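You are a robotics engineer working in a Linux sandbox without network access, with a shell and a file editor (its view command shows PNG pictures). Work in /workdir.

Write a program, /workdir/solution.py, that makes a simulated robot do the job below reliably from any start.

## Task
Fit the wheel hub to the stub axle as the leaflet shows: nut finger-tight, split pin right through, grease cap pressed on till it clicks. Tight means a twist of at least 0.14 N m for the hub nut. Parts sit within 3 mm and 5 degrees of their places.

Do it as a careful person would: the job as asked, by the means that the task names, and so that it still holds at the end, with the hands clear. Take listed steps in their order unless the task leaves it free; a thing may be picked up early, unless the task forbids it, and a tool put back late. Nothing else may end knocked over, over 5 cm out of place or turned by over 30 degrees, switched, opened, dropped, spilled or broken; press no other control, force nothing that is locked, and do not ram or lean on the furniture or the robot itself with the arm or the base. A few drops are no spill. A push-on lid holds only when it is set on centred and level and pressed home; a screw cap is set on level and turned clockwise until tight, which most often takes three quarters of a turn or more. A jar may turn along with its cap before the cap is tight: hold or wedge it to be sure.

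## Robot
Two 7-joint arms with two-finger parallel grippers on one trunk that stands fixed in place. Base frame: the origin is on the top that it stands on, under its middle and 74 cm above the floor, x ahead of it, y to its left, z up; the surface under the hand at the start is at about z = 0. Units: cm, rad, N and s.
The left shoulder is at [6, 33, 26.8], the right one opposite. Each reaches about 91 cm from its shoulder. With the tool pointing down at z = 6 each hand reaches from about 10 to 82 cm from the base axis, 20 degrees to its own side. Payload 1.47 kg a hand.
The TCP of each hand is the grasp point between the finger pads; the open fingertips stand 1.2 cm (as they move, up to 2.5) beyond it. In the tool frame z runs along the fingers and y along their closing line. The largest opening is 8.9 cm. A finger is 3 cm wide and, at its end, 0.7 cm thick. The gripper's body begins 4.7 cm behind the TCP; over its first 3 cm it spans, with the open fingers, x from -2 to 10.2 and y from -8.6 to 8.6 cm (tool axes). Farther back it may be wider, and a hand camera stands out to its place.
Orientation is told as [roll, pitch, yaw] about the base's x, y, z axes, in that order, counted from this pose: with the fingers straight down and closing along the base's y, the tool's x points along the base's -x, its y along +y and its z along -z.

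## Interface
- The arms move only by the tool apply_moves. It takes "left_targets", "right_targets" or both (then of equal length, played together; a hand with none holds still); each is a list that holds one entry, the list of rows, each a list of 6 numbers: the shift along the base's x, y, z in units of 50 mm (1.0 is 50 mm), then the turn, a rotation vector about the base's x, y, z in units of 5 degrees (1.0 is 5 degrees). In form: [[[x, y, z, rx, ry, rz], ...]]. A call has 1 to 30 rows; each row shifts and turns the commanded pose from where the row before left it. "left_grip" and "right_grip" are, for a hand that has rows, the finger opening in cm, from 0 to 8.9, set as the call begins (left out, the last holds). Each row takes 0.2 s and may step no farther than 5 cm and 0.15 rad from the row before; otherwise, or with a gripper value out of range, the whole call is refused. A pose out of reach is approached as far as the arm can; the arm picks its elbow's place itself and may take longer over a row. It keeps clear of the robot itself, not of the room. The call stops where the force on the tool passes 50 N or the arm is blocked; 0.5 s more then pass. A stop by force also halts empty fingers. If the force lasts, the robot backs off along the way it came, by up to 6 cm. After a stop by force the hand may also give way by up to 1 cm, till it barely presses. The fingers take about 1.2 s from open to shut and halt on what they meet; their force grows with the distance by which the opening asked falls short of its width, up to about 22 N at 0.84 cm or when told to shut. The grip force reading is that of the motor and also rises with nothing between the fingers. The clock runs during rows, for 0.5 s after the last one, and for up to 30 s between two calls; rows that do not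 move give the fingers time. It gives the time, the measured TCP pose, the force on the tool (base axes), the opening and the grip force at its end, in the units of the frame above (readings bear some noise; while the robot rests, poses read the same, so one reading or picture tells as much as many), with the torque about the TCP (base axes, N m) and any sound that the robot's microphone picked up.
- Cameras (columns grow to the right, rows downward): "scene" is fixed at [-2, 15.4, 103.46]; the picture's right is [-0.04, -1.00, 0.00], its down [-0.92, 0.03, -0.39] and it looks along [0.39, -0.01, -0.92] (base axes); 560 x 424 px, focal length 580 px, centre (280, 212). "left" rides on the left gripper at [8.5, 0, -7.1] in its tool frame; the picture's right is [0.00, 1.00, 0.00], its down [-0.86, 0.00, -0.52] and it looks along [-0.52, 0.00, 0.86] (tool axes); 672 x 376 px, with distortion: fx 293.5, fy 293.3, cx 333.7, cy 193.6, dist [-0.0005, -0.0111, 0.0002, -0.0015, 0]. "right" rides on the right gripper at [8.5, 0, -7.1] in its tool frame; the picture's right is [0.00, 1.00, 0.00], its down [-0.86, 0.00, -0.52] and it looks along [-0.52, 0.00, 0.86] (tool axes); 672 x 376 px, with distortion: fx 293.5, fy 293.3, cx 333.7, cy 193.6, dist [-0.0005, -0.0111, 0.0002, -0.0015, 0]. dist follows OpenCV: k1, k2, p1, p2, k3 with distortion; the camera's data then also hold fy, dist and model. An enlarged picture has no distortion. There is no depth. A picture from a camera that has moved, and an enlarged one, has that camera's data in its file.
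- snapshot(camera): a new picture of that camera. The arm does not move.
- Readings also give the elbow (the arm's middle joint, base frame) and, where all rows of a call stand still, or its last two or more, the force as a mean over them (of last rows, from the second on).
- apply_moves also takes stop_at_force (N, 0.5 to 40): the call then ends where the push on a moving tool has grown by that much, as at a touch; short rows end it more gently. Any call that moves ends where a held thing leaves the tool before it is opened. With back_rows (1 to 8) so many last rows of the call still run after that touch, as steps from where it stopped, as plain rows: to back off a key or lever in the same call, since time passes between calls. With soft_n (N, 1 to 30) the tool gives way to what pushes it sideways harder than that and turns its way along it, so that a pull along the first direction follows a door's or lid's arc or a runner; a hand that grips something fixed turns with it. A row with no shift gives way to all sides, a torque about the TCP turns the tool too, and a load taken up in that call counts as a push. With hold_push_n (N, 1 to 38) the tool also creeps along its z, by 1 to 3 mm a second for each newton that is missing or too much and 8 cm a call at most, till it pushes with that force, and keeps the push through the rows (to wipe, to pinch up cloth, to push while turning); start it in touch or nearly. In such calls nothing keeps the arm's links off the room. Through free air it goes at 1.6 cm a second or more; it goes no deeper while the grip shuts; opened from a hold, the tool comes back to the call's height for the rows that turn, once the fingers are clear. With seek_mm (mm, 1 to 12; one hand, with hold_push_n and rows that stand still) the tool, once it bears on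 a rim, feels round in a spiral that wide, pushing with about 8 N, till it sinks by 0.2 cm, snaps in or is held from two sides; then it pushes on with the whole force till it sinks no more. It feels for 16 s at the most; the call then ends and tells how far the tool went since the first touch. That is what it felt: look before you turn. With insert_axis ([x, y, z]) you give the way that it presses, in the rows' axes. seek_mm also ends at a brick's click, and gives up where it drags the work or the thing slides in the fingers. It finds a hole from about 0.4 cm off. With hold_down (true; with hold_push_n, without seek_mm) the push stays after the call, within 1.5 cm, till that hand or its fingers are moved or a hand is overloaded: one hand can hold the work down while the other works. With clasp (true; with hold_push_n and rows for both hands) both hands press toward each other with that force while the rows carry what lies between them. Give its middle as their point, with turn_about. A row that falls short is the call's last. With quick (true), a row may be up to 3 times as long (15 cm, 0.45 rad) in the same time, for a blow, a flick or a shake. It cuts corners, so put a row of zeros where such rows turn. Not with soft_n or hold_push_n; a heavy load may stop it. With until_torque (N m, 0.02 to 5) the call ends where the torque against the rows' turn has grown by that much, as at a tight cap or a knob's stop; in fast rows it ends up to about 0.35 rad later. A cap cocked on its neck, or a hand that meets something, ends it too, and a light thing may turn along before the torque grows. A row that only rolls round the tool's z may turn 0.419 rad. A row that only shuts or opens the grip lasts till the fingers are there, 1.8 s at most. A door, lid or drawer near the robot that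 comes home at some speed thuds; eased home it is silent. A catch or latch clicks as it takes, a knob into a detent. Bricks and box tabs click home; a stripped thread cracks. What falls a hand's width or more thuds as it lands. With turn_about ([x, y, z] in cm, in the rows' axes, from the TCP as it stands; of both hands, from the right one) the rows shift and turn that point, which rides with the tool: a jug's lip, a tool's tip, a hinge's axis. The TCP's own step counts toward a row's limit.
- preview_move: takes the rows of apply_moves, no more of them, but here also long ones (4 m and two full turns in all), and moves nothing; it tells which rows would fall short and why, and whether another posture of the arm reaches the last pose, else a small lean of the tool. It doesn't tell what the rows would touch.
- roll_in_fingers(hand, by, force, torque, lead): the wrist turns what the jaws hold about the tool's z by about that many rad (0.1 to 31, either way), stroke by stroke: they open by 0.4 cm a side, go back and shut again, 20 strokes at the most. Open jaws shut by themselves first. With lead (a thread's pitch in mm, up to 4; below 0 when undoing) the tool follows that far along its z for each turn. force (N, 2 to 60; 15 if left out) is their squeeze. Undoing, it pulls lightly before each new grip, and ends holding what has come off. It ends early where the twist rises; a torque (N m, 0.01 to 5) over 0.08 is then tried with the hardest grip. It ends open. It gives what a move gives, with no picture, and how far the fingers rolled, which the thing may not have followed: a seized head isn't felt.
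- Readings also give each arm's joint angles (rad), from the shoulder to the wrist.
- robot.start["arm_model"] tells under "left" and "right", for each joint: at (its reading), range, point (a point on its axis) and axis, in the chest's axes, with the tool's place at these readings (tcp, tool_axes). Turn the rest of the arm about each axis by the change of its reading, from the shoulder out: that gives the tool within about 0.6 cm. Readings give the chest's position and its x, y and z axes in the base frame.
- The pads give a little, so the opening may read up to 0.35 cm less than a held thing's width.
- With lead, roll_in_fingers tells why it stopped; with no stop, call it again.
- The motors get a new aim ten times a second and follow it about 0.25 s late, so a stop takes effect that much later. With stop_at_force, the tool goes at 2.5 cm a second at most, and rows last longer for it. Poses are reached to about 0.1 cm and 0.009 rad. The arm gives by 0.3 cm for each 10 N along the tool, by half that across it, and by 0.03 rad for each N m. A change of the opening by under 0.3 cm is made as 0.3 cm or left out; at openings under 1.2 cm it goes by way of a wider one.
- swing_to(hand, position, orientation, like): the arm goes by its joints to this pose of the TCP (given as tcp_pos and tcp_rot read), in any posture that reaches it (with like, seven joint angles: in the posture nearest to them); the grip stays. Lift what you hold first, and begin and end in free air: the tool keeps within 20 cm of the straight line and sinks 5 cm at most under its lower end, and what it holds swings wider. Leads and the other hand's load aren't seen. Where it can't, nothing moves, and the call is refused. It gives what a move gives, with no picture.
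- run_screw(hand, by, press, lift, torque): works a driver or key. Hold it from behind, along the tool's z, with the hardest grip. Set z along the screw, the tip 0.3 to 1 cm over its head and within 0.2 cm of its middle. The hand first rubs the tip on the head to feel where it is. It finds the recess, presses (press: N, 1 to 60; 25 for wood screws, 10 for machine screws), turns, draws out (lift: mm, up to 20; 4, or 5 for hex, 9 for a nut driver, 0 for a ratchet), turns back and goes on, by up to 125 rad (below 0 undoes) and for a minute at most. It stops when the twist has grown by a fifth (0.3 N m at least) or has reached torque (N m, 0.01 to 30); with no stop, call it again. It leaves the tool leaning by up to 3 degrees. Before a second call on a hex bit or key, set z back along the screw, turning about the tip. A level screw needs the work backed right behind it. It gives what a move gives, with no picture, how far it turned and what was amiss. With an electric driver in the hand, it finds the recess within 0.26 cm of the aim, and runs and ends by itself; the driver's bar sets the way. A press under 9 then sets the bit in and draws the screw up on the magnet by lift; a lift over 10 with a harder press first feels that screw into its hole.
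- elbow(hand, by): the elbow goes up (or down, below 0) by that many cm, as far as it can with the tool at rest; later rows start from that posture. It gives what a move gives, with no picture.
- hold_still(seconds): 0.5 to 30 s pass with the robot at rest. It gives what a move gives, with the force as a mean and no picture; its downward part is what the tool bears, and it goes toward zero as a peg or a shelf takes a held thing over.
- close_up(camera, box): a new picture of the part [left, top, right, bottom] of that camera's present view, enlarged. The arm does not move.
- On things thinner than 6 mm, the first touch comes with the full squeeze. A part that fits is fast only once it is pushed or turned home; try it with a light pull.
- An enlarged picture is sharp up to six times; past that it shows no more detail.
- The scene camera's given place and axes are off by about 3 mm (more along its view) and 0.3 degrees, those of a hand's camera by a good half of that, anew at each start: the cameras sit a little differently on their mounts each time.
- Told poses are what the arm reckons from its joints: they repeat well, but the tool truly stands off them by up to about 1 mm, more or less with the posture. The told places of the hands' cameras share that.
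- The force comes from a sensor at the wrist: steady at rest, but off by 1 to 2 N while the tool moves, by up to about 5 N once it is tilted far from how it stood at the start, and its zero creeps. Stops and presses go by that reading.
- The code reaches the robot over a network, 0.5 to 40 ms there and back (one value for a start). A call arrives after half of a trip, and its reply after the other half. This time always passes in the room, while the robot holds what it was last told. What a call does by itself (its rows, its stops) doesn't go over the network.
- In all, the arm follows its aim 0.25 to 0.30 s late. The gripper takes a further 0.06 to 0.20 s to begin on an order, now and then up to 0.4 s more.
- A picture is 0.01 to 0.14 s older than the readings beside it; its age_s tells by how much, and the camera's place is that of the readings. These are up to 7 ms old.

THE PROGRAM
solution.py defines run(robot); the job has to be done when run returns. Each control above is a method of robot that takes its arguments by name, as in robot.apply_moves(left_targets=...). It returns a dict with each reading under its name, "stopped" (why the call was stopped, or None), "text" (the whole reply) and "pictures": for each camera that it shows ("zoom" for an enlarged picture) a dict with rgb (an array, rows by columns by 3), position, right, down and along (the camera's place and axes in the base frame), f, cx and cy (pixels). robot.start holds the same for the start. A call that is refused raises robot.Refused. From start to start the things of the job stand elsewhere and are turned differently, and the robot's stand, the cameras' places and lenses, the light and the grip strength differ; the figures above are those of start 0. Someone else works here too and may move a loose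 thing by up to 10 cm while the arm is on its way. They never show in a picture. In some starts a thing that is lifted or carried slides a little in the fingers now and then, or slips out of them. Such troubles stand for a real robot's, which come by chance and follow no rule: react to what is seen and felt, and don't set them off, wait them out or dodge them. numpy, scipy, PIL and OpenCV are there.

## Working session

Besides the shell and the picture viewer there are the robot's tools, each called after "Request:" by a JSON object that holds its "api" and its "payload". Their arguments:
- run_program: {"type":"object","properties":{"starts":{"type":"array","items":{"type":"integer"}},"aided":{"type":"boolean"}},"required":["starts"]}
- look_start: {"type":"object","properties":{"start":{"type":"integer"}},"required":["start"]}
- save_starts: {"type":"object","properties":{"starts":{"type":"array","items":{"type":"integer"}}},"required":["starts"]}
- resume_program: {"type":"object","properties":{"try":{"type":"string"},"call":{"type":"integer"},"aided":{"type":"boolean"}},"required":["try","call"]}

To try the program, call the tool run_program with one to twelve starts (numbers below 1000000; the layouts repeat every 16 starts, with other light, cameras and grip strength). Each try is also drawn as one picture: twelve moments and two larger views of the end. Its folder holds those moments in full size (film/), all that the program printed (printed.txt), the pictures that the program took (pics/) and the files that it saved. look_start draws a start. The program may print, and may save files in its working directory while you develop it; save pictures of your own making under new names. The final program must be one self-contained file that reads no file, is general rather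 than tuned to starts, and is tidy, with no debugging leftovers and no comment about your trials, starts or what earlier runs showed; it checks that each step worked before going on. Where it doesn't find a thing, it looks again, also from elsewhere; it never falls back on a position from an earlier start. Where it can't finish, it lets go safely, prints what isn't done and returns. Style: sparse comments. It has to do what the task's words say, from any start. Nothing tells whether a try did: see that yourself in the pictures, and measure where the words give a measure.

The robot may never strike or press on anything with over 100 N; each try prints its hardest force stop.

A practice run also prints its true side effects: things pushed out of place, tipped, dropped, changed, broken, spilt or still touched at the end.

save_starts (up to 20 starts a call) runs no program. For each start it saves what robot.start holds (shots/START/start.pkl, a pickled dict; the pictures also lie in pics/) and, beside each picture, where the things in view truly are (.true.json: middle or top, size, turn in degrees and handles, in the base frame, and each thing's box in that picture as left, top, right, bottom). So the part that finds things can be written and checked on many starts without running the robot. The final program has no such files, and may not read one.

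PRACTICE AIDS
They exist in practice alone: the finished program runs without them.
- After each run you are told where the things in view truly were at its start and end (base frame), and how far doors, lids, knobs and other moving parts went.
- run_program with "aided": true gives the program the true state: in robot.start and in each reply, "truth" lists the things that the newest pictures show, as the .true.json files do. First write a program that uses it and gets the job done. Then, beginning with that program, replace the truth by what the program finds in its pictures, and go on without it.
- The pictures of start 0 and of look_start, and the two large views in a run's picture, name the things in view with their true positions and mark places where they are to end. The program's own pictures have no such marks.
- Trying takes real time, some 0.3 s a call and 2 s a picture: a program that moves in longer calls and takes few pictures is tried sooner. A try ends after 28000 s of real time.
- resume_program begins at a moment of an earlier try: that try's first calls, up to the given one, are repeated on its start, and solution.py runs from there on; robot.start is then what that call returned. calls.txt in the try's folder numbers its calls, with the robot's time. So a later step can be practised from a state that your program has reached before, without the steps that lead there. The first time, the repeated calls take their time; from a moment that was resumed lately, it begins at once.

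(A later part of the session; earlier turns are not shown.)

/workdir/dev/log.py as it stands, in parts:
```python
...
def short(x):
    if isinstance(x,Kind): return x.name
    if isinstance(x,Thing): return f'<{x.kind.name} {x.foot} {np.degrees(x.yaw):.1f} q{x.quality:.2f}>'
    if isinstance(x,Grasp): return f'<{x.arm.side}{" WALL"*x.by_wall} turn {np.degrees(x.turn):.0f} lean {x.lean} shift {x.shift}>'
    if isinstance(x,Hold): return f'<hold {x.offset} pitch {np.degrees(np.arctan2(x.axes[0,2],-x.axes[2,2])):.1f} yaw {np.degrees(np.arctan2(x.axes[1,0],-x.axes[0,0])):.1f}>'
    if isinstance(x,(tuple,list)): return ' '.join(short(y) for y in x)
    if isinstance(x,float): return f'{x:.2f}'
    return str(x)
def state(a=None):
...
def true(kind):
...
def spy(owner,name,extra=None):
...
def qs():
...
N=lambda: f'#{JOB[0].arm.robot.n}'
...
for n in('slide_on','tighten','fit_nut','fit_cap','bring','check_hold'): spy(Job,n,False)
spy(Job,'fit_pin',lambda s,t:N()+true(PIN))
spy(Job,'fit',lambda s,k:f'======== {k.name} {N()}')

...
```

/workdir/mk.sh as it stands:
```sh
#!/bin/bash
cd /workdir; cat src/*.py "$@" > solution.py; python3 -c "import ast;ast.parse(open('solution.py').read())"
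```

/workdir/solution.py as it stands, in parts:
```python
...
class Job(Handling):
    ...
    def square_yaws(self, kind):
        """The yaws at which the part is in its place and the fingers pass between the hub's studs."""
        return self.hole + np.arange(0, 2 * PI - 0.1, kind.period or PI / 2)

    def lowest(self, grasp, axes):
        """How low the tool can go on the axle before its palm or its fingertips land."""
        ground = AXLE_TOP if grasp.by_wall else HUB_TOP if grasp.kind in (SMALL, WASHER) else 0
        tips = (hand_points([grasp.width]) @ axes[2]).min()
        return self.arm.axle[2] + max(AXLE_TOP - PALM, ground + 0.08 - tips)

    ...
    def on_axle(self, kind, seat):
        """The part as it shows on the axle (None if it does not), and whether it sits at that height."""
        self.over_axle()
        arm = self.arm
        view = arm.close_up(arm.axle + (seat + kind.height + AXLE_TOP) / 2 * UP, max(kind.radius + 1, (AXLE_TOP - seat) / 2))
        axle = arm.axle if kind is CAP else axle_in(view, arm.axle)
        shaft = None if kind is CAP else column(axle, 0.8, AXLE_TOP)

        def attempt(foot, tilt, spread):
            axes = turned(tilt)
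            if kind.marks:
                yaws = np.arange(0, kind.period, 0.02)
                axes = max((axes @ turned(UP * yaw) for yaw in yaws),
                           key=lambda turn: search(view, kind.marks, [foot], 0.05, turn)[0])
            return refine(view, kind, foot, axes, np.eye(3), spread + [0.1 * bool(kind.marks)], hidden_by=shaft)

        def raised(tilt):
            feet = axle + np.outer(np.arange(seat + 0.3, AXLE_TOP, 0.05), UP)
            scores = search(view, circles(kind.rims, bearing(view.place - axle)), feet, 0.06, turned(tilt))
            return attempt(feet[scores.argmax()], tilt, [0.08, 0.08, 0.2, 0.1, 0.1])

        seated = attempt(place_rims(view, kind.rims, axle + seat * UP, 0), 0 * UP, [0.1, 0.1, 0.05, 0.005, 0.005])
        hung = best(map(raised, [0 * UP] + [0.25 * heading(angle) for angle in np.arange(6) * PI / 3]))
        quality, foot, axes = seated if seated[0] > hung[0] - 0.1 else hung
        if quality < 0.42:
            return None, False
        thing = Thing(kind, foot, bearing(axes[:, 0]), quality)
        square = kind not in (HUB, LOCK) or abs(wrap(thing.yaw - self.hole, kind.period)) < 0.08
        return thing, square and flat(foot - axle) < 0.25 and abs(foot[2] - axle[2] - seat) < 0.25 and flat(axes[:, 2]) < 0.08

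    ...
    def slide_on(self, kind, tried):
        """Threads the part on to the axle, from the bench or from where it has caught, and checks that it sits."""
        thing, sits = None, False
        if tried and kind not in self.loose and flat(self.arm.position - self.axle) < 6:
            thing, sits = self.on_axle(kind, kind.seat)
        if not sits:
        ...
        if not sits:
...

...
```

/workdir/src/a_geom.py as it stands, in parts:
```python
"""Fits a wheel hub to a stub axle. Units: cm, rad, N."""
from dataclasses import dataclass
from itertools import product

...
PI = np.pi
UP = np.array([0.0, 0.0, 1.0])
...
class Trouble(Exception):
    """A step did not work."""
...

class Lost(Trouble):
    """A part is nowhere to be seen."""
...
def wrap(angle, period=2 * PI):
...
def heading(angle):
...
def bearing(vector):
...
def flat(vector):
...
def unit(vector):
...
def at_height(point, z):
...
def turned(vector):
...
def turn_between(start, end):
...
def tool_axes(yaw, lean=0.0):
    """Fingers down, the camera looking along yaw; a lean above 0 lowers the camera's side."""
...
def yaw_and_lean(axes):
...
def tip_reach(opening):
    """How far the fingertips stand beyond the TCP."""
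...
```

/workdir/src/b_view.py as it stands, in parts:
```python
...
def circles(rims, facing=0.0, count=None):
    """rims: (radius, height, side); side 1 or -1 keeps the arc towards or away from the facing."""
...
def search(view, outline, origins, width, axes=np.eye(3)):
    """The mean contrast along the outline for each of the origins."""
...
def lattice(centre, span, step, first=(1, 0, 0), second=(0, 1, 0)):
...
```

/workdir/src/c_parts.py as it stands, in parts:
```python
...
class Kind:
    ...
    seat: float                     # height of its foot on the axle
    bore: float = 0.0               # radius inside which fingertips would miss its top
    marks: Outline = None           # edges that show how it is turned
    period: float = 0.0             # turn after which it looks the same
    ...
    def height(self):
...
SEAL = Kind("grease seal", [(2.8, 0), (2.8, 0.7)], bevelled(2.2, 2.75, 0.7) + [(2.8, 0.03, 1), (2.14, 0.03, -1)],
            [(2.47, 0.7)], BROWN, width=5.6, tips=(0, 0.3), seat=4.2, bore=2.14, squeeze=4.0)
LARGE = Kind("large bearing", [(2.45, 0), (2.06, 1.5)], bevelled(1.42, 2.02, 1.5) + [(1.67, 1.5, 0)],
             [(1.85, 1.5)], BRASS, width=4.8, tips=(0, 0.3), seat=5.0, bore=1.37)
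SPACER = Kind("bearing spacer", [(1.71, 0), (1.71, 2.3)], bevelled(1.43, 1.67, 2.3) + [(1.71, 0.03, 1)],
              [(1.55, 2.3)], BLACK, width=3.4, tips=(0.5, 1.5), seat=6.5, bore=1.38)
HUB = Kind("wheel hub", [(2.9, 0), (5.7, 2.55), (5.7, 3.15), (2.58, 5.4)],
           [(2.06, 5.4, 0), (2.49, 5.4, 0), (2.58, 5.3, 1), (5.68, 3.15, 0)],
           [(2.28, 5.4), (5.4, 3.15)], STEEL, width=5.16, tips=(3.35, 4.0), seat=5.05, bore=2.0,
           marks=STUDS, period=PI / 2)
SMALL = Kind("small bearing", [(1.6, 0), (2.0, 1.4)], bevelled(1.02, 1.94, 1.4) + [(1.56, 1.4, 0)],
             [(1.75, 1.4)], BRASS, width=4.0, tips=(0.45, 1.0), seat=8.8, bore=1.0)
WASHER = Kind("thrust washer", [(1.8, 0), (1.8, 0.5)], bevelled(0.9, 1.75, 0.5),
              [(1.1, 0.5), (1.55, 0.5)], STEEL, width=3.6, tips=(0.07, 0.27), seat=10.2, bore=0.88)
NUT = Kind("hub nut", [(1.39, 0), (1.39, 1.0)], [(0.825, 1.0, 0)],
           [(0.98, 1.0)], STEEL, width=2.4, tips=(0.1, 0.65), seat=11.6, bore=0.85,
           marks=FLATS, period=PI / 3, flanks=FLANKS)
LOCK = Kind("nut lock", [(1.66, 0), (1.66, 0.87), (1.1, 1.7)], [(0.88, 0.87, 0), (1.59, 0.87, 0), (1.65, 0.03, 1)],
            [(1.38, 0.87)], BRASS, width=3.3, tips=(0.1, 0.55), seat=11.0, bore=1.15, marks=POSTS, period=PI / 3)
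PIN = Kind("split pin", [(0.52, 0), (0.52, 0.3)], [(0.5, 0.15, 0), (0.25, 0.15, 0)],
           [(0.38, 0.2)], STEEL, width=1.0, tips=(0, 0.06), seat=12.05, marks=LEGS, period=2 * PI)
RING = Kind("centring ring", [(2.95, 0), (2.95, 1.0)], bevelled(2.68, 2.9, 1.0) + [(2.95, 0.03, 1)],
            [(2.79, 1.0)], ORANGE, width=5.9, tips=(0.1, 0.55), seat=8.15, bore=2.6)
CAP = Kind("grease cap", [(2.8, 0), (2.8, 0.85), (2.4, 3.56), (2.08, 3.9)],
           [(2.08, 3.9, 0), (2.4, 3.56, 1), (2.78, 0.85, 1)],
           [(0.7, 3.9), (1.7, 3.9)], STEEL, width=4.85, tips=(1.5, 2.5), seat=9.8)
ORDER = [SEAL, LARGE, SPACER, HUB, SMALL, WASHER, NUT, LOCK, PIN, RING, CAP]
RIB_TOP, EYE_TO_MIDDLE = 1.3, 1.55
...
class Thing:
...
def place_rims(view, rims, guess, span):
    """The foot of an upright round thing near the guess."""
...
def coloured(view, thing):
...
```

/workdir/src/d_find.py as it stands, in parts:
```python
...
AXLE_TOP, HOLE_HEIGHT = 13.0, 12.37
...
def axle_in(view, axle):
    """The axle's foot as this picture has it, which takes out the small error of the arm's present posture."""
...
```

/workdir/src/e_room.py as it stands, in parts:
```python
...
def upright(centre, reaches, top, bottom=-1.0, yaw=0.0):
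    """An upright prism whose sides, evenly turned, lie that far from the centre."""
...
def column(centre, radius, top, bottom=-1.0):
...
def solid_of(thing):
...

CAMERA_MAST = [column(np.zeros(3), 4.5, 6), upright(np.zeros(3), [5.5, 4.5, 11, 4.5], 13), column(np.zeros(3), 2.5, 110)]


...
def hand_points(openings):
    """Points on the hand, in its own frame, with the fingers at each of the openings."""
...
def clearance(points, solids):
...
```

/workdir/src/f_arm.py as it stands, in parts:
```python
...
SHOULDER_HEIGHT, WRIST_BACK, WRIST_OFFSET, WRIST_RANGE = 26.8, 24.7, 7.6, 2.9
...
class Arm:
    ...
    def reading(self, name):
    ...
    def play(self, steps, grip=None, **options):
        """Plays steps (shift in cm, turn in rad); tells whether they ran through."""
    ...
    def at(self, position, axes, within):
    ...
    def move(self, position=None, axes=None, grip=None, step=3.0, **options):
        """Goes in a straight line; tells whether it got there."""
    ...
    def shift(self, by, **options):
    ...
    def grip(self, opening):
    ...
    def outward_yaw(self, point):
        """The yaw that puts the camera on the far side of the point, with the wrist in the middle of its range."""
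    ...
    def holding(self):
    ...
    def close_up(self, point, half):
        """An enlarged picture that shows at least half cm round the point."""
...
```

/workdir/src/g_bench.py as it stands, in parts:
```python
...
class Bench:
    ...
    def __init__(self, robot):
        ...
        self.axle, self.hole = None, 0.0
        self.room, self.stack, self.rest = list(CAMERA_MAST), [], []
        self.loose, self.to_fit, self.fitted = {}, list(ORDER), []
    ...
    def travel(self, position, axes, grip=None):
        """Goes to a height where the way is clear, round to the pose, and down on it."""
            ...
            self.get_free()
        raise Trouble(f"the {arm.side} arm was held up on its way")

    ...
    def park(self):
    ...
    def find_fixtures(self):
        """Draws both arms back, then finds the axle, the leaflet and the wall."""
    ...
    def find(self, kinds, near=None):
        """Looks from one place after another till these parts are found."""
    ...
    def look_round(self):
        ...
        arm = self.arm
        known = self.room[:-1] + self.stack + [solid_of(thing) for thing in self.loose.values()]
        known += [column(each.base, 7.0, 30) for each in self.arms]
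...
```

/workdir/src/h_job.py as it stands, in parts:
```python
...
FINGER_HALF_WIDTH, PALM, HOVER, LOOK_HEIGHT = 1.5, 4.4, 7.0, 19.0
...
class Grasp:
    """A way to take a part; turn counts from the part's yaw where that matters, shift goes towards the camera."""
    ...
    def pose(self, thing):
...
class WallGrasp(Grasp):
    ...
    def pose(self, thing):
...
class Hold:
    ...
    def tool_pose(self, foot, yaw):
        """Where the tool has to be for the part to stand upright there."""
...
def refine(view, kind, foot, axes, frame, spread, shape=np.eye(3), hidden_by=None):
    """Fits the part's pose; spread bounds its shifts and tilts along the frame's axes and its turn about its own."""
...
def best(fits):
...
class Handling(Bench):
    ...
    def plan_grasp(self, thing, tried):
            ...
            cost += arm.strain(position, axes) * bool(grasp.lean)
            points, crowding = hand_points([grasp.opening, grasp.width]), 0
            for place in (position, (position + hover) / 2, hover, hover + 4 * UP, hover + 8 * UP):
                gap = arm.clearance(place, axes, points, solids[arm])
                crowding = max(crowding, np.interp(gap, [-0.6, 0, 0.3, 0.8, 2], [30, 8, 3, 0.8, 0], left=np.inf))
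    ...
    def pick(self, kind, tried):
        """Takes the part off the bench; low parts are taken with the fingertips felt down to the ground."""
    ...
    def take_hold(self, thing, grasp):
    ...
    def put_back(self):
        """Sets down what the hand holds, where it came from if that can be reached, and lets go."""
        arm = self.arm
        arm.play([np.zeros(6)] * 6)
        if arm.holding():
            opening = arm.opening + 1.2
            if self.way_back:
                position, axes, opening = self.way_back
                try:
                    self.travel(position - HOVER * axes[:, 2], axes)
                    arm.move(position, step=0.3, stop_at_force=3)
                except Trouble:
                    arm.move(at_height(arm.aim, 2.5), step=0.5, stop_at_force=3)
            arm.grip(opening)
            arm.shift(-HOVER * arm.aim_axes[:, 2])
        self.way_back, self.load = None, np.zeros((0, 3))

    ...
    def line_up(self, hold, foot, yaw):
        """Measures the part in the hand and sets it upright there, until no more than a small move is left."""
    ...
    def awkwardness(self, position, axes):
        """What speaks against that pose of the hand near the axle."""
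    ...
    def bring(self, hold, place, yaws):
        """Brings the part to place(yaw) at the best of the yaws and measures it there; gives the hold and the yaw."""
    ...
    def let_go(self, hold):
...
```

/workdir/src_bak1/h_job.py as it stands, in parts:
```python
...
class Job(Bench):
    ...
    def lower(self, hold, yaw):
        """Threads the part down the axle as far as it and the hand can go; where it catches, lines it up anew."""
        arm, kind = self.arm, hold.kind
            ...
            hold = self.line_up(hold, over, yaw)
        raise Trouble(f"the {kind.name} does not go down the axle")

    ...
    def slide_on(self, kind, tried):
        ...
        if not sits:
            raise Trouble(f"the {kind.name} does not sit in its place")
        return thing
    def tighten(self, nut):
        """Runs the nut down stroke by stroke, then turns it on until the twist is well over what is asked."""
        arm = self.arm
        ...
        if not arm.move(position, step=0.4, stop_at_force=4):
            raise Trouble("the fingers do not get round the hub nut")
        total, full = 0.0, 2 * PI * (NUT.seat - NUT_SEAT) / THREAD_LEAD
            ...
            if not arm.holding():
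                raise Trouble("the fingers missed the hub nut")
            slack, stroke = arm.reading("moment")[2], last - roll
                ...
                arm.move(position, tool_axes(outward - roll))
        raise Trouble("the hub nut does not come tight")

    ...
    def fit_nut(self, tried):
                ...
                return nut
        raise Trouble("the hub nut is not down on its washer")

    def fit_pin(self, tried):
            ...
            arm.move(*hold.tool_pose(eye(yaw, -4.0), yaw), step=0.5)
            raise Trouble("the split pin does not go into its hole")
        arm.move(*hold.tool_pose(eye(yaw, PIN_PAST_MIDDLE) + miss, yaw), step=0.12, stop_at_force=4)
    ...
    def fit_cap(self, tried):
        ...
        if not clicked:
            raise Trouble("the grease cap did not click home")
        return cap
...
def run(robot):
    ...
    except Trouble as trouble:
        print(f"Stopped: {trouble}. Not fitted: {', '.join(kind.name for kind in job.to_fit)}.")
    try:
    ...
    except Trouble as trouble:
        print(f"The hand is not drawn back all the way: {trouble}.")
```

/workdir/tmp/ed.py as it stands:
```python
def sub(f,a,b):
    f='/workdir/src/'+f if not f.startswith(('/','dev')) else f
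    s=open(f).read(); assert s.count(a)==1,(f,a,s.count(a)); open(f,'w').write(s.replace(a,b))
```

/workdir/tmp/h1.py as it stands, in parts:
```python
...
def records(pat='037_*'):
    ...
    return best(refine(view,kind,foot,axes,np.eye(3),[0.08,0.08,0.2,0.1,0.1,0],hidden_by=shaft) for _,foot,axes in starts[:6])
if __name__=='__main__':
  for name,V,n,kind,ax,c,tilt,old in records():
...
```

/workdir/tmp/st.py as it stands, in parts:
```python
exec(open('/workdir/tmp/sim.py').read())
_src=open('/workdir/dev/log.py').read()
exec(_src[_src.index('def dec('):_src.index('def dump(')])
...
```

```bash
cd /workdir && cp -r src src_bak3 && cat > tmp/e1.py <<'E'
exec(open('/workdir/tmp/ed.py').read())
import re
sub('a_geom.py','from dataclasses import dataclass\n','from contextlib import suppress\nfrom dataclasses import dataclass\n')
sub('a_geom.py','''class Lost(Trouble):''','''class HeldUp(Trouble):
    """An arm did not get where it was sent."""


class Lost(Trouble):''')
sub('c_parts.py','''    bore: float = 0.0               # radius inside which fingertips would miss its top
''','''    astride: float = 2.3            # opening at which the fingertips pass the axle and land on its top
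''')
s=open('/workdir/src/c_parts.py').read()
for a,b in (('bore=2.14','astride=4.5'),(', bore=1.37',''),(', bore=1.38',''),('bore=2.0,','astride=4.1,'),(', bore=1.0)',')'),(', bore=0.88',''),('bore=0.85','astride=1.9'),('bore=1.15, ',''),('bore=2.6','astride=5.45'),('seat=9.8)','seat=9.8, astride=2.6)')):
    assert s.count(a)==1,a; s=s.replace(a,b)
open('/workdir/src/c_parts.py','w').write(s)
sub('e_room.py','''CAMERA_MAST = [column(np.zeros(3), 4.5, 6), upright(np.zeros(3), [5.5, 4.5, 11, 4.5], 13), column(np.zeros(3), 2.5, 110)]
''','''CAMERA_MAST = column(np.zeros(3), 2.5, 110)
MAST_FITTINGS = [column(np.zeros(3), 5.0, 6), upright(np.zeros(3), [7.3, 4.5, 11, 4.5], 13, 9)]
''')
sub('g_bench.py','list(CAMERA_MAST), [], []','[CAMERA_MAST], [], []')
sub('g_bench.py','raise Trouble(f"the {arm.side} arm was held up','raise HeldUp(f"the {arm.side} arm was held up')
sub('g_bench.py','known = self.room[:-1] + self.stack','known = self.room[:-1] + MAST_FITTINGS + self.stack')
sub('h_job.py','''            points, crowding = hand_points([grasp.opening, grasp.width]), 0
''','''            points, crowding = hand_points([grasp.opening, grasp.width]), 0
            cost += np.clip(-3 * clearance(position + points @ axes.T, MAST_FITTINGS), 0, 6)
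''')
sub('h_job.py','''        arm.play([np.zeros(6)] * 6)
        if arm.holding():
            opening = arm.opening + 1.2
            if self.way_back:
                position, axes, opening = self.way_back
                try:
                    self.travel(position - HOVER * axes[:, 2], axes)
                    arm.move(position, step=0.3, stop_at_force=3)
                except Trouble:
                    arm.move(at_height(arm.aim, 2.5), step=0.5, stop_at_force=3)
            arm.grip(opening)
            arm.shift(-HOVER * arm.aim_axes[:, 2])
''','''        with suppress(Dropped):
            arm.play([np.zeros(6)] * 6)
            if arm.holding():
                opening = arm.opening + 1.2
                if self.way_back:
                    position, axes, opening = self.way_back
                    try:
                        self.travel(position - HOVER * axes[:, 2], axes)
                    except HeldUp:
                        position = at_height(arm.aim, 2.5)
                    arm.move(position, step=0.3, stop_at_force=3)
                arm.grip(opening)
                arm.shift(-HOVER * arm.aim_axes[:, 2])
''')
E
python3 tmp/e1.py && cat > src/i_job.py <<'E'


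# ---------------------------------------------------------------- the job

NUT_SEAT, THREAD_LEAD, TIGHT = 10.7, 0.15, 0.27
HUB_TOP, JOURNAL_TOP, PLATE_TOP = HUB.seat + HUB.height, 8.3, 4.18
PIN_PAST_MIDDLE = 0.1


def fit_on_axle(view, kind, axle, seat):
    """The part where it fits best on the axle, at its seat or caught higher up."""
    shaft = None if kind is CAP else column(axle, 0.8, AXLE_TOP)
    rims = circles(kind.rims, bearing(view.place - axle))

    def attempt(foot, tilt, spread):
        axes = turned(tilt)
        if kind.marks:
            axes = max((axes @ turned(UP * yaw) for yaw in np.arange(0, kind.period, 0.02)),
                       key=lambda turn: search(view, kind.marks, [foot], 0.05, turn)[0])
        return refine(view, kind, foot, axes, np.eye(3), spread + [0.1 * bool(kind.marks)], hidden_by=shaft)

    starts = []
    for tilt, towards in [(0, 0), *product((0.14, 0.27), np.arange(12) * PI / 6)]:
        span = (AXLE_TOP - seat - 0.3) / 2
        feet = lattice(axle + (AXLE_TOP - span) * UP, (span, 0.15 * bool(tilt)), 0.075, UP, heading(towards))
        scores = search(view, rims, feet, 0.06, turned(tilt * heading(towards + PI / 2)))
        starts.append((scores.max(), feet[scores.argmax()], tilt * heading(towards + PI / 2)))
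    starts.sort(key=lambda start: -start[0])
    caught = best(attempt(foot, tilt, [0.08, 0.08, 0.2, 0.1, 0.1]) for _, foot, tilt in starts[:6])
    seated = attempt(place_rims(view, kind.rims, axle + seat * UP, 0), 0 * UP, [0.1, 0.1, 0.05, 0.005, 0.005])
    quality, foot, axes = seated if seated[0] > caught[0] - 0.1 else caught
    return Thing(kind, foot, bearing(axes[:, 0]), quality, np.cross(UP, axes[:, 2]))


def fit_in_hole(view, axle, yaw):
    """The split pin where it fits best in the axle's hole, pointing that way."""
    axes = turned(UP * yaw)
    eyes = lattice(axle + PIN.seat * UP - 2.1 * axes[:, 0], (1.0, 0.1), 0.04, axes[:, 0], axes[:, 1])

    def attempt(rolled):
        eye = eyes[search(view, circles(PIN.rims), eyes, 0.04, rolled).argmax()]
        return refine(view, PIN, eye, rolled, axes, [0.15, 0.1, 0.02, 0.05, 0.02, 0.05], hidden_by=column(axle, 1.0, AXLE_TOP))

    quality, eye, _ = best(attempt(axes @ turned([roll, 0, 0])) for roll in (0, 0.26, -0.26))
    return Thing(PIN, eye, yaw, quality)


class Job(Handling):
    def __init__(self, robot):
        super().__init__(robot)
        self.nut, self.clicks_before_cap = None, None

    def square_yaws(self, kind):
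        """The yaws at which the part is in its place and the fingers pass between the hub's studs."""
        step = kind.period or (PI / 2 if HUB not in self.to_fit else PI / 12)
        return self.hole + np.arange(0, 2 * PI - 0.1, step)

    def easiest(self, position, yaws):
        """The upright tool's axes at the yaw that suits the arm best there."""
        return min(map(tool_axes, yaws), key=lambda axes: self.awkwardness(position, axes)
                   + 0.2 * np.linalg.norm(turn_between(self.arm.aim_axes, axes)))

    def lowest(self, grasp, axes):
        """How low the tool can go on the axle before its palm or its fingertips land."""
        ground = AXLE_TOP if grasp.by_wall else HUB_TOP if grasp.kind in (SMALL, WASHER) else 0
        tips = (hand_points([grasp.width]) @ axes[2]).min()
        return self.arm.axle[2] + max(AXLE_TOP - PALM, ground + 0.08 - tips)

    def lower(self, hold, yaw):
        """Threads the part down the axle as far as it and the hand can go; where it catches, lines it up anew."""
        arm, kind = self.arm, hold.kind
        over = arm.axle + (AXLE_TOP + 0.8) * UP
        end = HUB_TOP + 0.05 if kind is RING else kind.seat - 0.3
        for attempt in range(7):
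            aside = 0.1 * (attempt > 1) * heading(1.26 * attempt)
            position, axes = hold.tool_pose(arm.axle + aside + end * UP, yaw)
            position[2] = max(position[2], self.lowest(hold.grasp, axes))
            arm.move(at_height(position, arm.aim[2]))
            for force in (4, 7):
                arm.move(position, step=0.3, stop_at_force=force)
                if arm.position[2] < position[2] + 0.5:
                    return
            arm.move(at_height(arm.aim, hold.tool_pose(over, yaw)[0][2]), step=0.5, stop_at_force=12)
            hold = self.line_up(hold, over, yaw)
        raise Trouble(f"the {kind.name} does not go down the axle")

    def look_at_axle(self, height, half):
        """A close picture of the axle at that height, from over it with the hand open."""
        arm = self.arm
        position = arm.axle + LOOK_HEIGHT * UP
        if np.linalg.norm(arm.position - position) > 2 or flat(arm.axes[:, 2]) > 0.45:
            self.travel(position, self.easiest(position, self.square_yaws(HUB)), 6.0)
        elif arm.opening < 4:
            arm.grip(6.0)
        return arm.close_up(arm.axle + height * UP, half)

    def on_axle(self, kind, seat):
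        """The part as it shows on the axle (None if it does not), and whether it sits at that height."""
        view = self.look_at_axle((seat + kind.height + AXLE_TOP) / 2, max(kind.radius + 1, (AXLE_TOP - seat) / 2))
        axle = self.arm.axle if kind is CAP else axle_in(view, self.arm.axle)
        thing = fit_on_axle(view, kind, axle, seat)
        if thing.quality < 0.42:
            return None, False
        square = kind not in (HUB, LOCK) or abs(wrap(thing.yaw - self.hole, kind.period)) < 0.08
        return thing, square and not self.caught(thing, seat) and flat(thing.foot - axle) < 0.25

    def caught(self, thing, seat):
        return abs(thing.foot[2] - self.arm.axle[2] - seat) > 0.25 or flat(thing.up) > 0.08

    def press_down(self, thing):
        """Sets a cocked part level with a light push of both fingertips, astride the axle."""
        arm, kind = self.arm, thing.kind
        floor = max(kind.seat + kind.height - 0.2, {LARGE: JOURNAL_TOP + 0.15, SMALL: HUB_TOP + 0.1}.get(kind, 0))
        end = arm.axle + max(floor + tip_reach(kind.astride), AXLE_TOP - PALM) * UP
        yaws = bearing(thing.up) + np.array([PI, -PI]) / 2
        if kind is RING or flat(thing.up) < 0.04:
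            yaws = sorted(self.square_yaws(kind), key=lambda yaw: abs(wrap(yaw - yaws[0], PI)))[:2]
        self.travel(at_height(end, LOOK_HEIGHT), self.easiest(end, yaws), kind.astride)
        top = thing.foot[2] + kind.height + kind.radius * flat(thing.up)
        arm.move(at_height(end, max(end[2], top + tip_reach(kind.astride) + 0.5)), step=0.5, stop_at_force=4)
        arm.move(end, step=0.15, stop_at_force=8)
        arm.move(at_height(end, LOOK_HEIGHT), step=1.5)

    def nudge(self, seal):
        """Pushes the seal's low side in, where it lies askew on its seat and out of reach of a grip."""
        arm = self.arm
        out = unit(at_height(seal.up, 0) if flat(seal.up) > 0.04 else at_height(seal.foot - arm.axle, 0))
        end = arm.axle + (SEAL.radius - 0.1 + FINGER_HALF_WIDTH) * out + (PLATE_TOP + 0.15 + tip_reach(0)) * UP
        start = end + 1.0 * out
        self.travel(at_height(start, LOOK_HEIGHT), self.easiest(start, [bearing(-out)]), 0)
        arm.move(start, step=0.4, stop_at_force=3)
        arm.shift(end - start, step=0.1, stop_at_force=4)
        arm.shift(start - end)
        arm.move(at_height(arm.aim, LOOK_HEIGHT), step=1.5)

    def seat_on_axle(self, kind):
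        """As on_axle, after helping the part down where it has caught."""
        thing, sits = self.on_axle(kind, kind.seat)
        for _ in range(3):
            if thing is None or not self.caught(thing, kind.seat):
                break
            (self.nudge if kind is SEAL and thing.foot[2] < 6 else self.press_down)(thing)
            thing, sits = self.on_axle(kind, kind.seat)
        return thing, sits

    def retake(self, thing):
        """Takes hold of a part that hangs on the axle, across the way that it leans."""
        arm, kind = self.arm, thing.kind
        ways = [Grasp(kind, arm, yaw - self.hole * bool(kind.marks)) for yaw in self.square_yaws(kind)]
        grasp = min(ways, key=lambda grasp: self.awkwardness(*grasp.pose(thing)) + 30 * abs(grasp.pose(thing)[1][:, 1] @ thing.up))
        position, axes = grasp.pose(thing)
        position[2] = max(position[2] - 0.4 * grasp.on_ground, self.lowest(grasp, axes))
        self.travel(at_height(position, LOOK_HEIGHT), axes, grasp.opening)
        arm.move(position, step=0.4, stop_at_force=3)
        return self.take_hold(thing, grasp)

    def left_at_axle(self, kind, tried):
        """Whether the last attempt ended at the axle without the part in the hand."""
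        return tried and kind not in self.loose and flat(self.arm.position - self.axle) < 8

    def slide_on(self, kind, tried):
        """Threads the part on to the axle, from the bench or from where it has caught, and checks that it sits."""
        thing, sits = self.seat_on_axle(kind) if self.left_at_axle(kind, tried) else (None, False)
        if not sits:
            hold = self.retake(thing) if thing else self.pick(kind, tried)
            hold, yaw = self.bring(hold, lambda _: self.arm.axle + (AXLE_TOP + 0.8) * UP, dict.fromkeys(self.square_yaws(kind), 0))
            self.lower(hold, yaw)
            self.let_go(hold)
            thing, sits = self.seat_on_axle(kind)
        if not sits:
            raise Trouble(f"the {kind.name} does not sit in its place")
        return thing

    def tighten(self, nut):
        """Runs the nut down stroke by stroke, then turns it on until the twist is well over what is asked."""
        arm = self.arm
        position, points = arm.axle + (NUT_SEAT + 0.35 + tip_reach(NUT.width)) * UP, hand_points([3.5])
        outward = arm.outward_yaw(arm.axle)
        rolls = np.linspace(-WRIST_RANGE, WRIST_RANGE, 30)
        clear = [arm.clearance(position, tool_axes(outward - roll), points, self.room) > 0 for roll in rolls]
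        runs, _ = ndimage.label(clear)
        first, last = rolls[runs == np.bincount(runs, clear).argmax()][[0, -1]] + [0.1, -0.1]
        roll = first + (outward - nut.yaw - first) % NUT.period
        self.travel(position + 3 * UP, tool_axes(outward - roll), 3.5)
        if not arm.move(position, step=0.4, stop_at_force=4):
            raise Trouble("the fingers do not get round the hub nut")
        total, full = 0.0, 2 * PI * (NUT.seat - NUT_SEAT) / THREAD_LEAD
        while total < 1.6 * full:
            arm.grip(0)
            if not arm.holding():
                raise Trouble("the fingers missed the hub nut")
            slack, stroke = arm.reading("moment")[2], last - roll
            free = arm.roll(-stroke, 0.4 if total + stroke < 0.85 * full else 0.15,
                            -THREAD_LEAD * stroke / (2 * PI), until_torque=0.12)
            tight = not free and self.nip_up(slack)
            now = roll + stroke + wrap(outward - yaw_and_lean(arm.axes)[0] - roll - stroke)
            total += max(now - roll, 0.5)
            arm.grip(3.5)
            if tight:
                arm.move(at_height(arm.aim, LOOK_HEIGHT), step=1.5)
                return
            roll = first + (now - first) % NUT.period
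            arm.roll(now - roll, rise=position[2] - arm.aim[2])
            if not arm.at(position, tool_axes(outward - roll), 0.1):
                arm.move(position, tool_axes(outward - roll))
        raise Trouble("the hub nut does not come tight")

    def nip_up(self, slack):
        arm = self.arm
        for _ in range(12):
            arm.play([[0, 0, 0, 0, 0, -0.05]] + [np.zeros(6)] * 2)
            twist = arm.reading("moment")[2] - slack
            if twist > TIGHT or twist < 0.06:
                break
        return twist > 0.18

    def fit_nut(self, tried):
        self.nut = self.nut or self.slide_on(NUT, tried)
        self.tighten(self.nut)
        self.nut, sits = self.on_axle(NUT, NUT_SEAT)
        if not sits:
            raise Trouble("the hub nut is not down on its washer")
        return self.nut

    def insert_pin(self, hold):
        arm, axle = self.arm, self.arm.axle

        def eye(yaw, past, height=HOLE_HEIGHT):
            return axle + (past - EYE_TO_MIDDLE) * heading(yaw) + (height - PIN.height / 2) * UP

        hold, yaw = self.bring(hold, lambda yaw: eye(yaw, -4.0, HOLE_HEIGHT + 1.2), {self.hole: 0, self.hole + PI: 5})
        aside = heading(yaw + PI / 2)
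        axle = axle_in(arm.close_up(axle + AXLE_TOP * UP, 2), axle)
        for up, left in ((0, 0), (0.15, 0), (-0.15, 0), (0, 0.13), (0, -0.13), (0.3, 0), (-0.28, 0)):
            miss = up * UP + left * aside
            arm.move(*hold.tool_pose(eye(yaw, -3.5) + miss, yaw), step=0.5)
            if arm.move(*hold.tool_pose(eye(yaw, -1.0) + miss, yaw), step=0.15, stop_at_force=4):
                break
        else:
            arm.move(*hold.tool_pose(eye(yaw, -4.0), yaw), step=0.5)
            raise Trouble("the split pin does not go into its hole")
        arm.move(*hold.tool_pose(eye(yaw, PIN_PAST_MIDDLE) + miss, yaw), step=0.12, stop_at_force=4)
        arm.shift(-0.13 * UP)
        self.let_go(hold)

    def pin_in_hole(self):
        """The pin as it shows in its hole (None if it does not), and how much farther it has to go."""
        view = self.look_at_axle(HOLE_HEIGHT, 3.2)
        axle = axle_in(view, self.arm.axle)
        pin = max((fit_in_hole(view, axle, self.hole + turn) for turn in (0, PI)), key=lambda pin: pin.quality)
        return pin if pin.quality > 0.25 else None, PIN_PAST_MIDDLE - (pin.middle - axle) @ heading(pin.yaw)

    def slide_pin(self, pin, by):
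        arm = self.arm
        ways = [Grasp(PIN, arm, turn, 0, 1.25 * np.cos(turn)) for turn in (0, PI)]
        grasp = min(ways, key=lambda grasp: self.awkwardness(*grasp.pose(pin)))
        position, axes = grasp.pose(pin)
        self.travel(at_height(position, LOOK_HEIGHT), axes, grasp.opening)
        arm.move(position, step=0.4, stop_at_force=3)
        hold = self.take_hold(pin, grasp)
        arm.shift(by * heading(pin.yaw), step=0.1, stop_at_force=4)
        self.let_go(hold)

    def fit_pin(self, tried):
        pin, short = self.pin_in_hole() if self.left_at_axle(PIN, tried) else (None, 0)
        if pin is None:
            self.insert_pin(self.pick(PIN, tried))
            pin, short = self.pin_in_hole()
        for within in (0.12, 0.14, 0.17):
            if pin and abs(short) > within:
                self.slide_pin(pin, short)
                pin, short = self.pin_in_hole()
        if pin is None or abs(short) > 0.2:
            raise Trouble("the split pin is not right through its hole")
        return pin

    def fit_cap(self, tried):
        if not tried:
            self.clicks_before_cap = sum(arm.clicks for arm in self.arms)
        cap = self.slide_on(CAP, tried)
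        arm = self.arm
        over = arm.axle + (CAP.seat + CAP.height + tip_reach(0) + 0.4) * UP
        arm.move(at_height(over, arm.aim[2]), tool_axes(yaw_and_lean(arm.aim_axes)[0]))
        arm.grip(0)
        arm.move(over)
        for force in (20, 30, 38):
            arm.play([np.zeros(6)] * 10, hold_push_n=force)
            clicked = sum(arm.clicks for arm in self.arms) > self.clicks_before_cap
            if clicked:
                break
        arm.move(at_height(arm.aim, LOOK_HEIGHT), step=1.5)
        if not clicked:
            raise Trouble("the grease cap did not click home")
        return cap

    def fit(self, kind):
        special = {NUT: self.fit_nut, PIN: self.fit_pin, CAP: self.fit_cap}
        tried = []
        for attempts_left in reversed(range(8)):
            try:
                thing = special[kind](tried) if kind in special else self.slide_on(kind, tried)
                break
            except (Trouble, self.arm.robot.Refused) as trouble:
                self.put_back()
                if not attempts_left or isinstance(trouble, Lost):
                    raise
        self.stack.append(solid_of(thing))
        self.fitted.append(thing)
        self.to_fit.remove(kind)


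def run(robot):
    job = Job(robot)
    try:
        job.find_fixtures()
        job.find(ORDER)
        for kind in ORDER:
            job.fit(kind)
    except (Trouble, robot.Refused) as trouble:
        print(f"Stopped: {trouble}. Not fitted: {', '.join(kind.name for kind in job.to_fit)}.")
    try:
        job.park()
    except (Trouble, robot.Refused) as trouble:
        print(f"The hand is not drawn back all the way: {trouble}.")
E
cat > tmp/h2.py <<'E'
exec(open('/workdir/tmp/h1.py').read().split("if __name__")[0])
rows=[]
for name,V,n,kind,ax,c,tilt,old in records(sys.argv[1] if len(sys.argv)>1 else '037_*'):
    if tilt<2 and old.endswith('True'):
        v=get(V,n); axle=axle_in(v,ax) if kind is not CAP else ax
        seat=kind.seat if not (kind is NUT and c[2]<11.5) else NUT_SEAT
        t=fit_on_axle(v,kind,axle,seat)
        out=f'{name} {n} {SHORT[kind]:6} q{t.quality:.2f} dz{t.foot[2]-axle[2]-seat:5.2f} t{np.degrees(flat(t.up)):3.0f} col {coloured(v,t)!s:5}'
        nxt=[k for k in ORDER[ORDER.index(kind)+1:] if k is not PIN][:1]
        if nxt and not (kind is NUT and seat!=NUT_SEAT):
            k=nxt[0]; t=fit_on_axle(v,k,axle,k.seat); out+=f' | absent {SHORT[k]:6} q{t.quality:.2f} dz{t.foot[2]-axle[2]-k.seat:5.2f} t{np.degrees(flat(t.up)):3.0f} col {coloured(v,t)}'
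        rows.append((ORDER.index(kind),out))
for _,r in sorted(rows): print(r)
E
python3 tmp/h2.py
```

```text
start33 90 seal   q0.63 dz 0.06 t  0 col True  | absent large  q0.24 dz 0.33 t 16 col True
start34 83 seal   q0.65 dz 0.06 t  0 col True  | absent large  q0.25 dz 0.37 t 16 col True
start35 78 seal   q0.51 dz 0.06 t  0 col True  | absent large  q0.28 dz 0.38 t 19 col True
start36 78 seal   q0.79 dz 0.19 t  3 col True  | absent large  q0.31 dz 0.23 t 10 col True
start37 93 seal   q0.64 dz 0.06 t  0 col True  | absent large  q0.25 dz 0.25 t 15 col True
start39 78 seal   q0.73 dz 0.16 t  2 col True  | absent large  q0.29 dz 0.23 t 14 col True
start40 77 seal   q0.79 dz 0.22 t  2 col True  | absent large  q0.31 dz 0.33 t 11 col True
start44 74 seal   q0.69 dz 0.07 t  0 col True  | absent large  q0.29 dz 0.33 t 17 col True
start45 72 seal   q0.66 dz 0.07 t  0 col True  | absent large  q0.24 dz 0.21 t  9 col True
start46 91 seal   q0.64 dz 0.06 t  0 col True  | absent large  q0.30 dz 0.22 t 14 col True
start47 78 seal   q0.73 dz 0.21 t  2 col True  | absent large  q0.27 dz 0.28 t 15 col True
start33 238 large  q0.65 dz 0.01 t  0 col True  | absent spacer q0.20 dz-0.00 t  0 col True
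start35 167 large  q0.55 dz 0.02 t  0 col True  | absent spacer q0.46 dz 0.30 t 18 col False
start36 146 large  q0.67 dz 0.02 t  0 col True  | absent spacer q0.22 dz-0.00 t  0 col False
start39 174 large  q0.62 dz 0.03 t  0 col True  | absent spacer q0.22 dz-0.00 t  0 col False
start40 101 large  q0.62 dz 0.03 t  0 col True  | absent spacer q0.27 dz 0.23 t 14 col True
start44 118 large  q0.66 dz 0.02 t  0 col True  | absent spacer q0.22 dz-0.00 t  0 col False
start46 304 large  q0.59 dz 0.02 t  0 col True  | absent spacer q0.22 dz-0.01 t  0 col True
start47 100 large  q0.60 dz 0.03 t  0 col True  | absent spacer q0.22 dz-0.00 t  0 col True
start33 258 spacer q0.86 dz-0.00 t  0 col True  | absent hub    q0.04 dz-0.02 t  0 col True
start35 189 spacer q0.83 dz 0.01 t  0 col True  | absent hub    q0.04 dz-0.00 t  0 col True
start36 168 spacer q0.75 dz 0.02 t  0 col True  | absent hub    q0.03 dz 0.01 t  0 col True
start39 196 spacer q0.62 dz 0.01 t  0 col True  | absent hub    q0.05 dz 0.01 t  0 col True
start40 120 spacer q0.71 dz-0.00 t  0 col True  | absent hub    q0.03 dz 0.01 t  0 col False
start44 138 spacer q0.88 dz-0.00 t  0 col True  | absent hub    q0.03 dz-0.00 t  0 col True
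start46 323 spacer q0.86 dz 0.01 t  0 col True  | absent hub    q0.03 dz-0.01 t  0 col True
start47 165 spacer q0.87 dz 0.04 t  0 col True  | absent hub    q0.03 dz-0.01 t  0 col True
start33 277 hub    q0.76 dz 0.06 t  0 col True  | absent small  q0.22 dz-0.00 t  0 col False
start35 210 hub    q0.67 dz 0.05 t  0 col True  | absent small  q0.42 dz 0.78 t  5 col False
start36 199 hub    q0.72 dz 0.06 t  0 col True  | absent small  q0.24 dz 0.00 t  0 col False
start39 219 hub    q0.68 dz 0.06 t  0 col True  | absent small  q0.30 dz 0.00 t  0 col False
start40 142 hub    q0.68 dz 0.05 t  0 col True  | absent small  q0.34 dz 0.72 t  6 col False
start44 163 hub    q0.77 dz 0.06 t  0 col True  | absent small  q0.22 dz-0.01 t  0 col False
start46 350 hub    q0.75 dz 0.05 t  0 col True  | absent small  q0.35 dz 0.70 t  7 col False
start47 188 hub    q0.69 dz 0.10 t  0 col True  | absent small  q0.21 dz 0.00 t  0 col False
start33 297 small  q0.85 dz-0.01 t  0 col True  | absent washer q0.26 dz-0.01 t  0 col True
start35 231 small  q0.79 dz 0.05 t  0 col True  | absent washer q0.43 dz 0.25 t 18 col True
start36 219 small  q0.88 dz 0.03 t  0 col True  | absent washer q0.32 dz 0.00 t  0 col True
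start39 241 small  q0.83 dz 0.06 t  0 col True  | absent washer q0.34 dz-0.01 t  0 col True
start40 165 small  q0.91 dz 0.04 t  0 col True  | absent washer q0.54 dz 0.47 t 16 col True
start44 185 small  q0.80 dz-0.01 t  0 col True  | absent washer q0.23 dz-0.00 t  0 col True
start46 370 small  q0.83 dz 0.05 t  0 col True  | absent washer q0.36 dz-0.01 t  0 col True
start47 208 small  q0.77 dz 0.03 t  0 col True  | absent washer q0.33 dz 0.23 t 14 col True
start33 316 washer q0.87 dz 0.02 t  0 col True  | absent nut    q0.11 dz-0.00 t  0 col True
start35 252 washer q0.82 dz 0.03 t  0 col True  | absent nut    q0.09 dz 0.00 t  0 col True
start36 241 washer q0.88 dz 0.03 t  0 col True  | absent nut    q0.04 dz 0.00 t  0 col True
start39 260 washer q0.83 dz 0.03 t  0 col True  | absent nut    q0.07 dz-0.00 t  0 col True
start40 185 washer q0.88 dz 0.03 t  0 col True  | absent nut    q0.17 dz 0.16 t 18 col True
start44 204 washer q0.91 dz 0.03 t  0 col True  | absent nut    q0.17 dz 0.16 t 18 col True
start46 390 washer q0.86 dz 0.03 t  0 col True  | absent nut    q0.17 dz 0.17 t 17 col True
start47 233 washer q0.88 dz 0.04 t  0 col True  | absent nut    q0.09 dz 0.00 t  0 col True
start33 338 nut    q0.90 dz 0.02 t  0 col True 
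start33 385 nut    q0.89 dz 0.03 t  0 col True  | absent lock   q0.22 dz-0.01 t  0 col True
start35 272 nut    q0.93 dz 0.03 t  0 col True 
start35 321 nut    q0.84 dz 0.01 t  0 col True  | absent lock   q0.18 dz-0.00 t  0 col True
start36 263 nut    q0.92 dz 0.03 t  0 col True 
start36 313 nut    q0.92 dz 0.03 t  0 col True  | absent lock   q0.17 dz 0.01 t  0 col True
start39 281 nut    q0.93 dz 0.05 t  0 col True 
start39 327 nut    q0.88 dz 0.04 t  0 col True  | absent lock   q0.21 dz 0.01 t  0 col True
start40 207 nut    q0.85 dz 0.03 t  0 col True 
start40 252 nut    q0.93 dz 0.04 t  0 col True  | absent lock   q0.15 dz-0.01 t  0 col True
start44 224 nut    q0.94 dz 0.04 t  0 col True 
start44 272 nut    q0.76 dz 0.03 t  0 col True  | absent lock   q0.12 dz 0.01 t  0 col True
start46 410 nut    q0.98 dz 0.04 t  0 col True 
start46 456 nut    q0.76 dz 0.04 t  0 col True  | absent lock   q0.17 dz-0.00 t  0 col True
start47 256 nut    q0.93 dz 0.03 t  0 col True 
start47 304 nut    q0.77 dz 0.03 t  0 col True  | absent lock   q0.10 dz 0.01 t  0 col True
start33 406 lock   q0.60 dz 0.00 t  0 col True  | absent ring   q0.16 dz 3.26 t 15 col False
start35 341 lock   q0.59 dz-0.01 t  0 col True  | absent ring   q0.16 dz 3.09 t  9 col False
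start36 335 lock   q0.58 dz 0.01 t  0 col True  | absent ring   q0.15 dz 3.04 t  9 col False
start39 346 lock   q0.66 dz 0.03 t  0 col True  | absent ring   q0.03 dz-0.01 t  0 col False
start40 273 lock   q0.59 dz 0.01 t  0 col True  | absent ring   q0.13 dz 3.01 t  8 col False
start44 302 lock   q0.63 dz 0.02 t  0 col True  | absent ring   q0.17 dz 0.77 t  9 col False
start46 477 lock   q0.66 dz 0.01 t  0 col True  | absent ring   q0.02 dz-0.00 t  0 col False
start47 325 lock   q0.57 dz 0.00 t  0 col True  | absent ring   q0.15 dz 3.75 t 15 col False
start35 411 ring   q0.62 dz 0.03 t  0 col True  | absent cap    q0.32 dz 0.32 t  9 col True
start36 382 ring   q0.58 dz 0.03 t  0 col True  | absent cap    q0.20 dz 0.00 t  0 col True
start40 740 ring   q0.56 dz 0.00 t  0 col True  | absent cap    q0.25 dz 0.00 t  0 col True
start44 367 ring   q0.54 dz 0.00 t  0 col True  | absent cap    q0.19 dz 0.00 t  0 col False
start46 877 ring   q0.59 dz 0.02 t  0 col True  | absent cap    q0.17 dz 0.00 t  0 col True
start47 371 ring   q0.55 dz-0.01 t  0 col True  | absent cap    q0.17 dz-0.00 t  0 col True
start35 434 cap    q0.77 dz-0.00 t  0 col True 
start36 404 cap    q0.76 dz-0.01 t  0 col True 
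start40 758 cap    q0.80 dz 0.00 t  0 col True 
start44 388 cap    q0.87 dz 0.02 t  0 col True 
start46 897 cap    q0.83 dz 0.03 t  0 col True 
start47 391 cap    q0.80 dz-0.01 t  0 col True 
```

```bash
cd /workdir && cat > tmp/e2.py <<'E'
exec(open('/workdir/tmp/ed.py').read())
sub('i_job.py','''    quality, foot, axes = seated if seated[0] > caught[0] - 0.1 else caught
''','''    quality, foot, axes = caught if caught[0] > max(seated[0] + 0.18, 0.56) else seated
''')
sub('dev/log.py'.replace('dev','/workdir/dev'),"""spy(Job,'fit_pin',lambda s,t:N()+true(PIN))
""","""spy(Job,'pin_in_hole',lambda s:N()+qs()+true(PIN)); spy(Job,'fit_pin',False); spy(Job,'insert_pin',lambda *a:state())
for n in('press_down','nudge','slide_pin'): spy(Job,n,lambda *a:N())
""")
sub('/workdir/dev/log.py',"return f'<{x.kind.name} {x.foot} {np.degrees(x.yaw):.1f} q{x.quality:.2f}>'","return f'<{x.kind.name} {x.foot} {np.degrees(x.yaw):.1f} q{x.quality:.2f}'+(f' t{np.degrees(flat(x.up)):.0f}>' if flat(x.up)>0.01 else '>')")
E
python3 tmp/e2.py && ./mk.sh dev/log.py && python3 -m pyflakes solution.py 2>/dev/null | head
```

```text
(no output)
```

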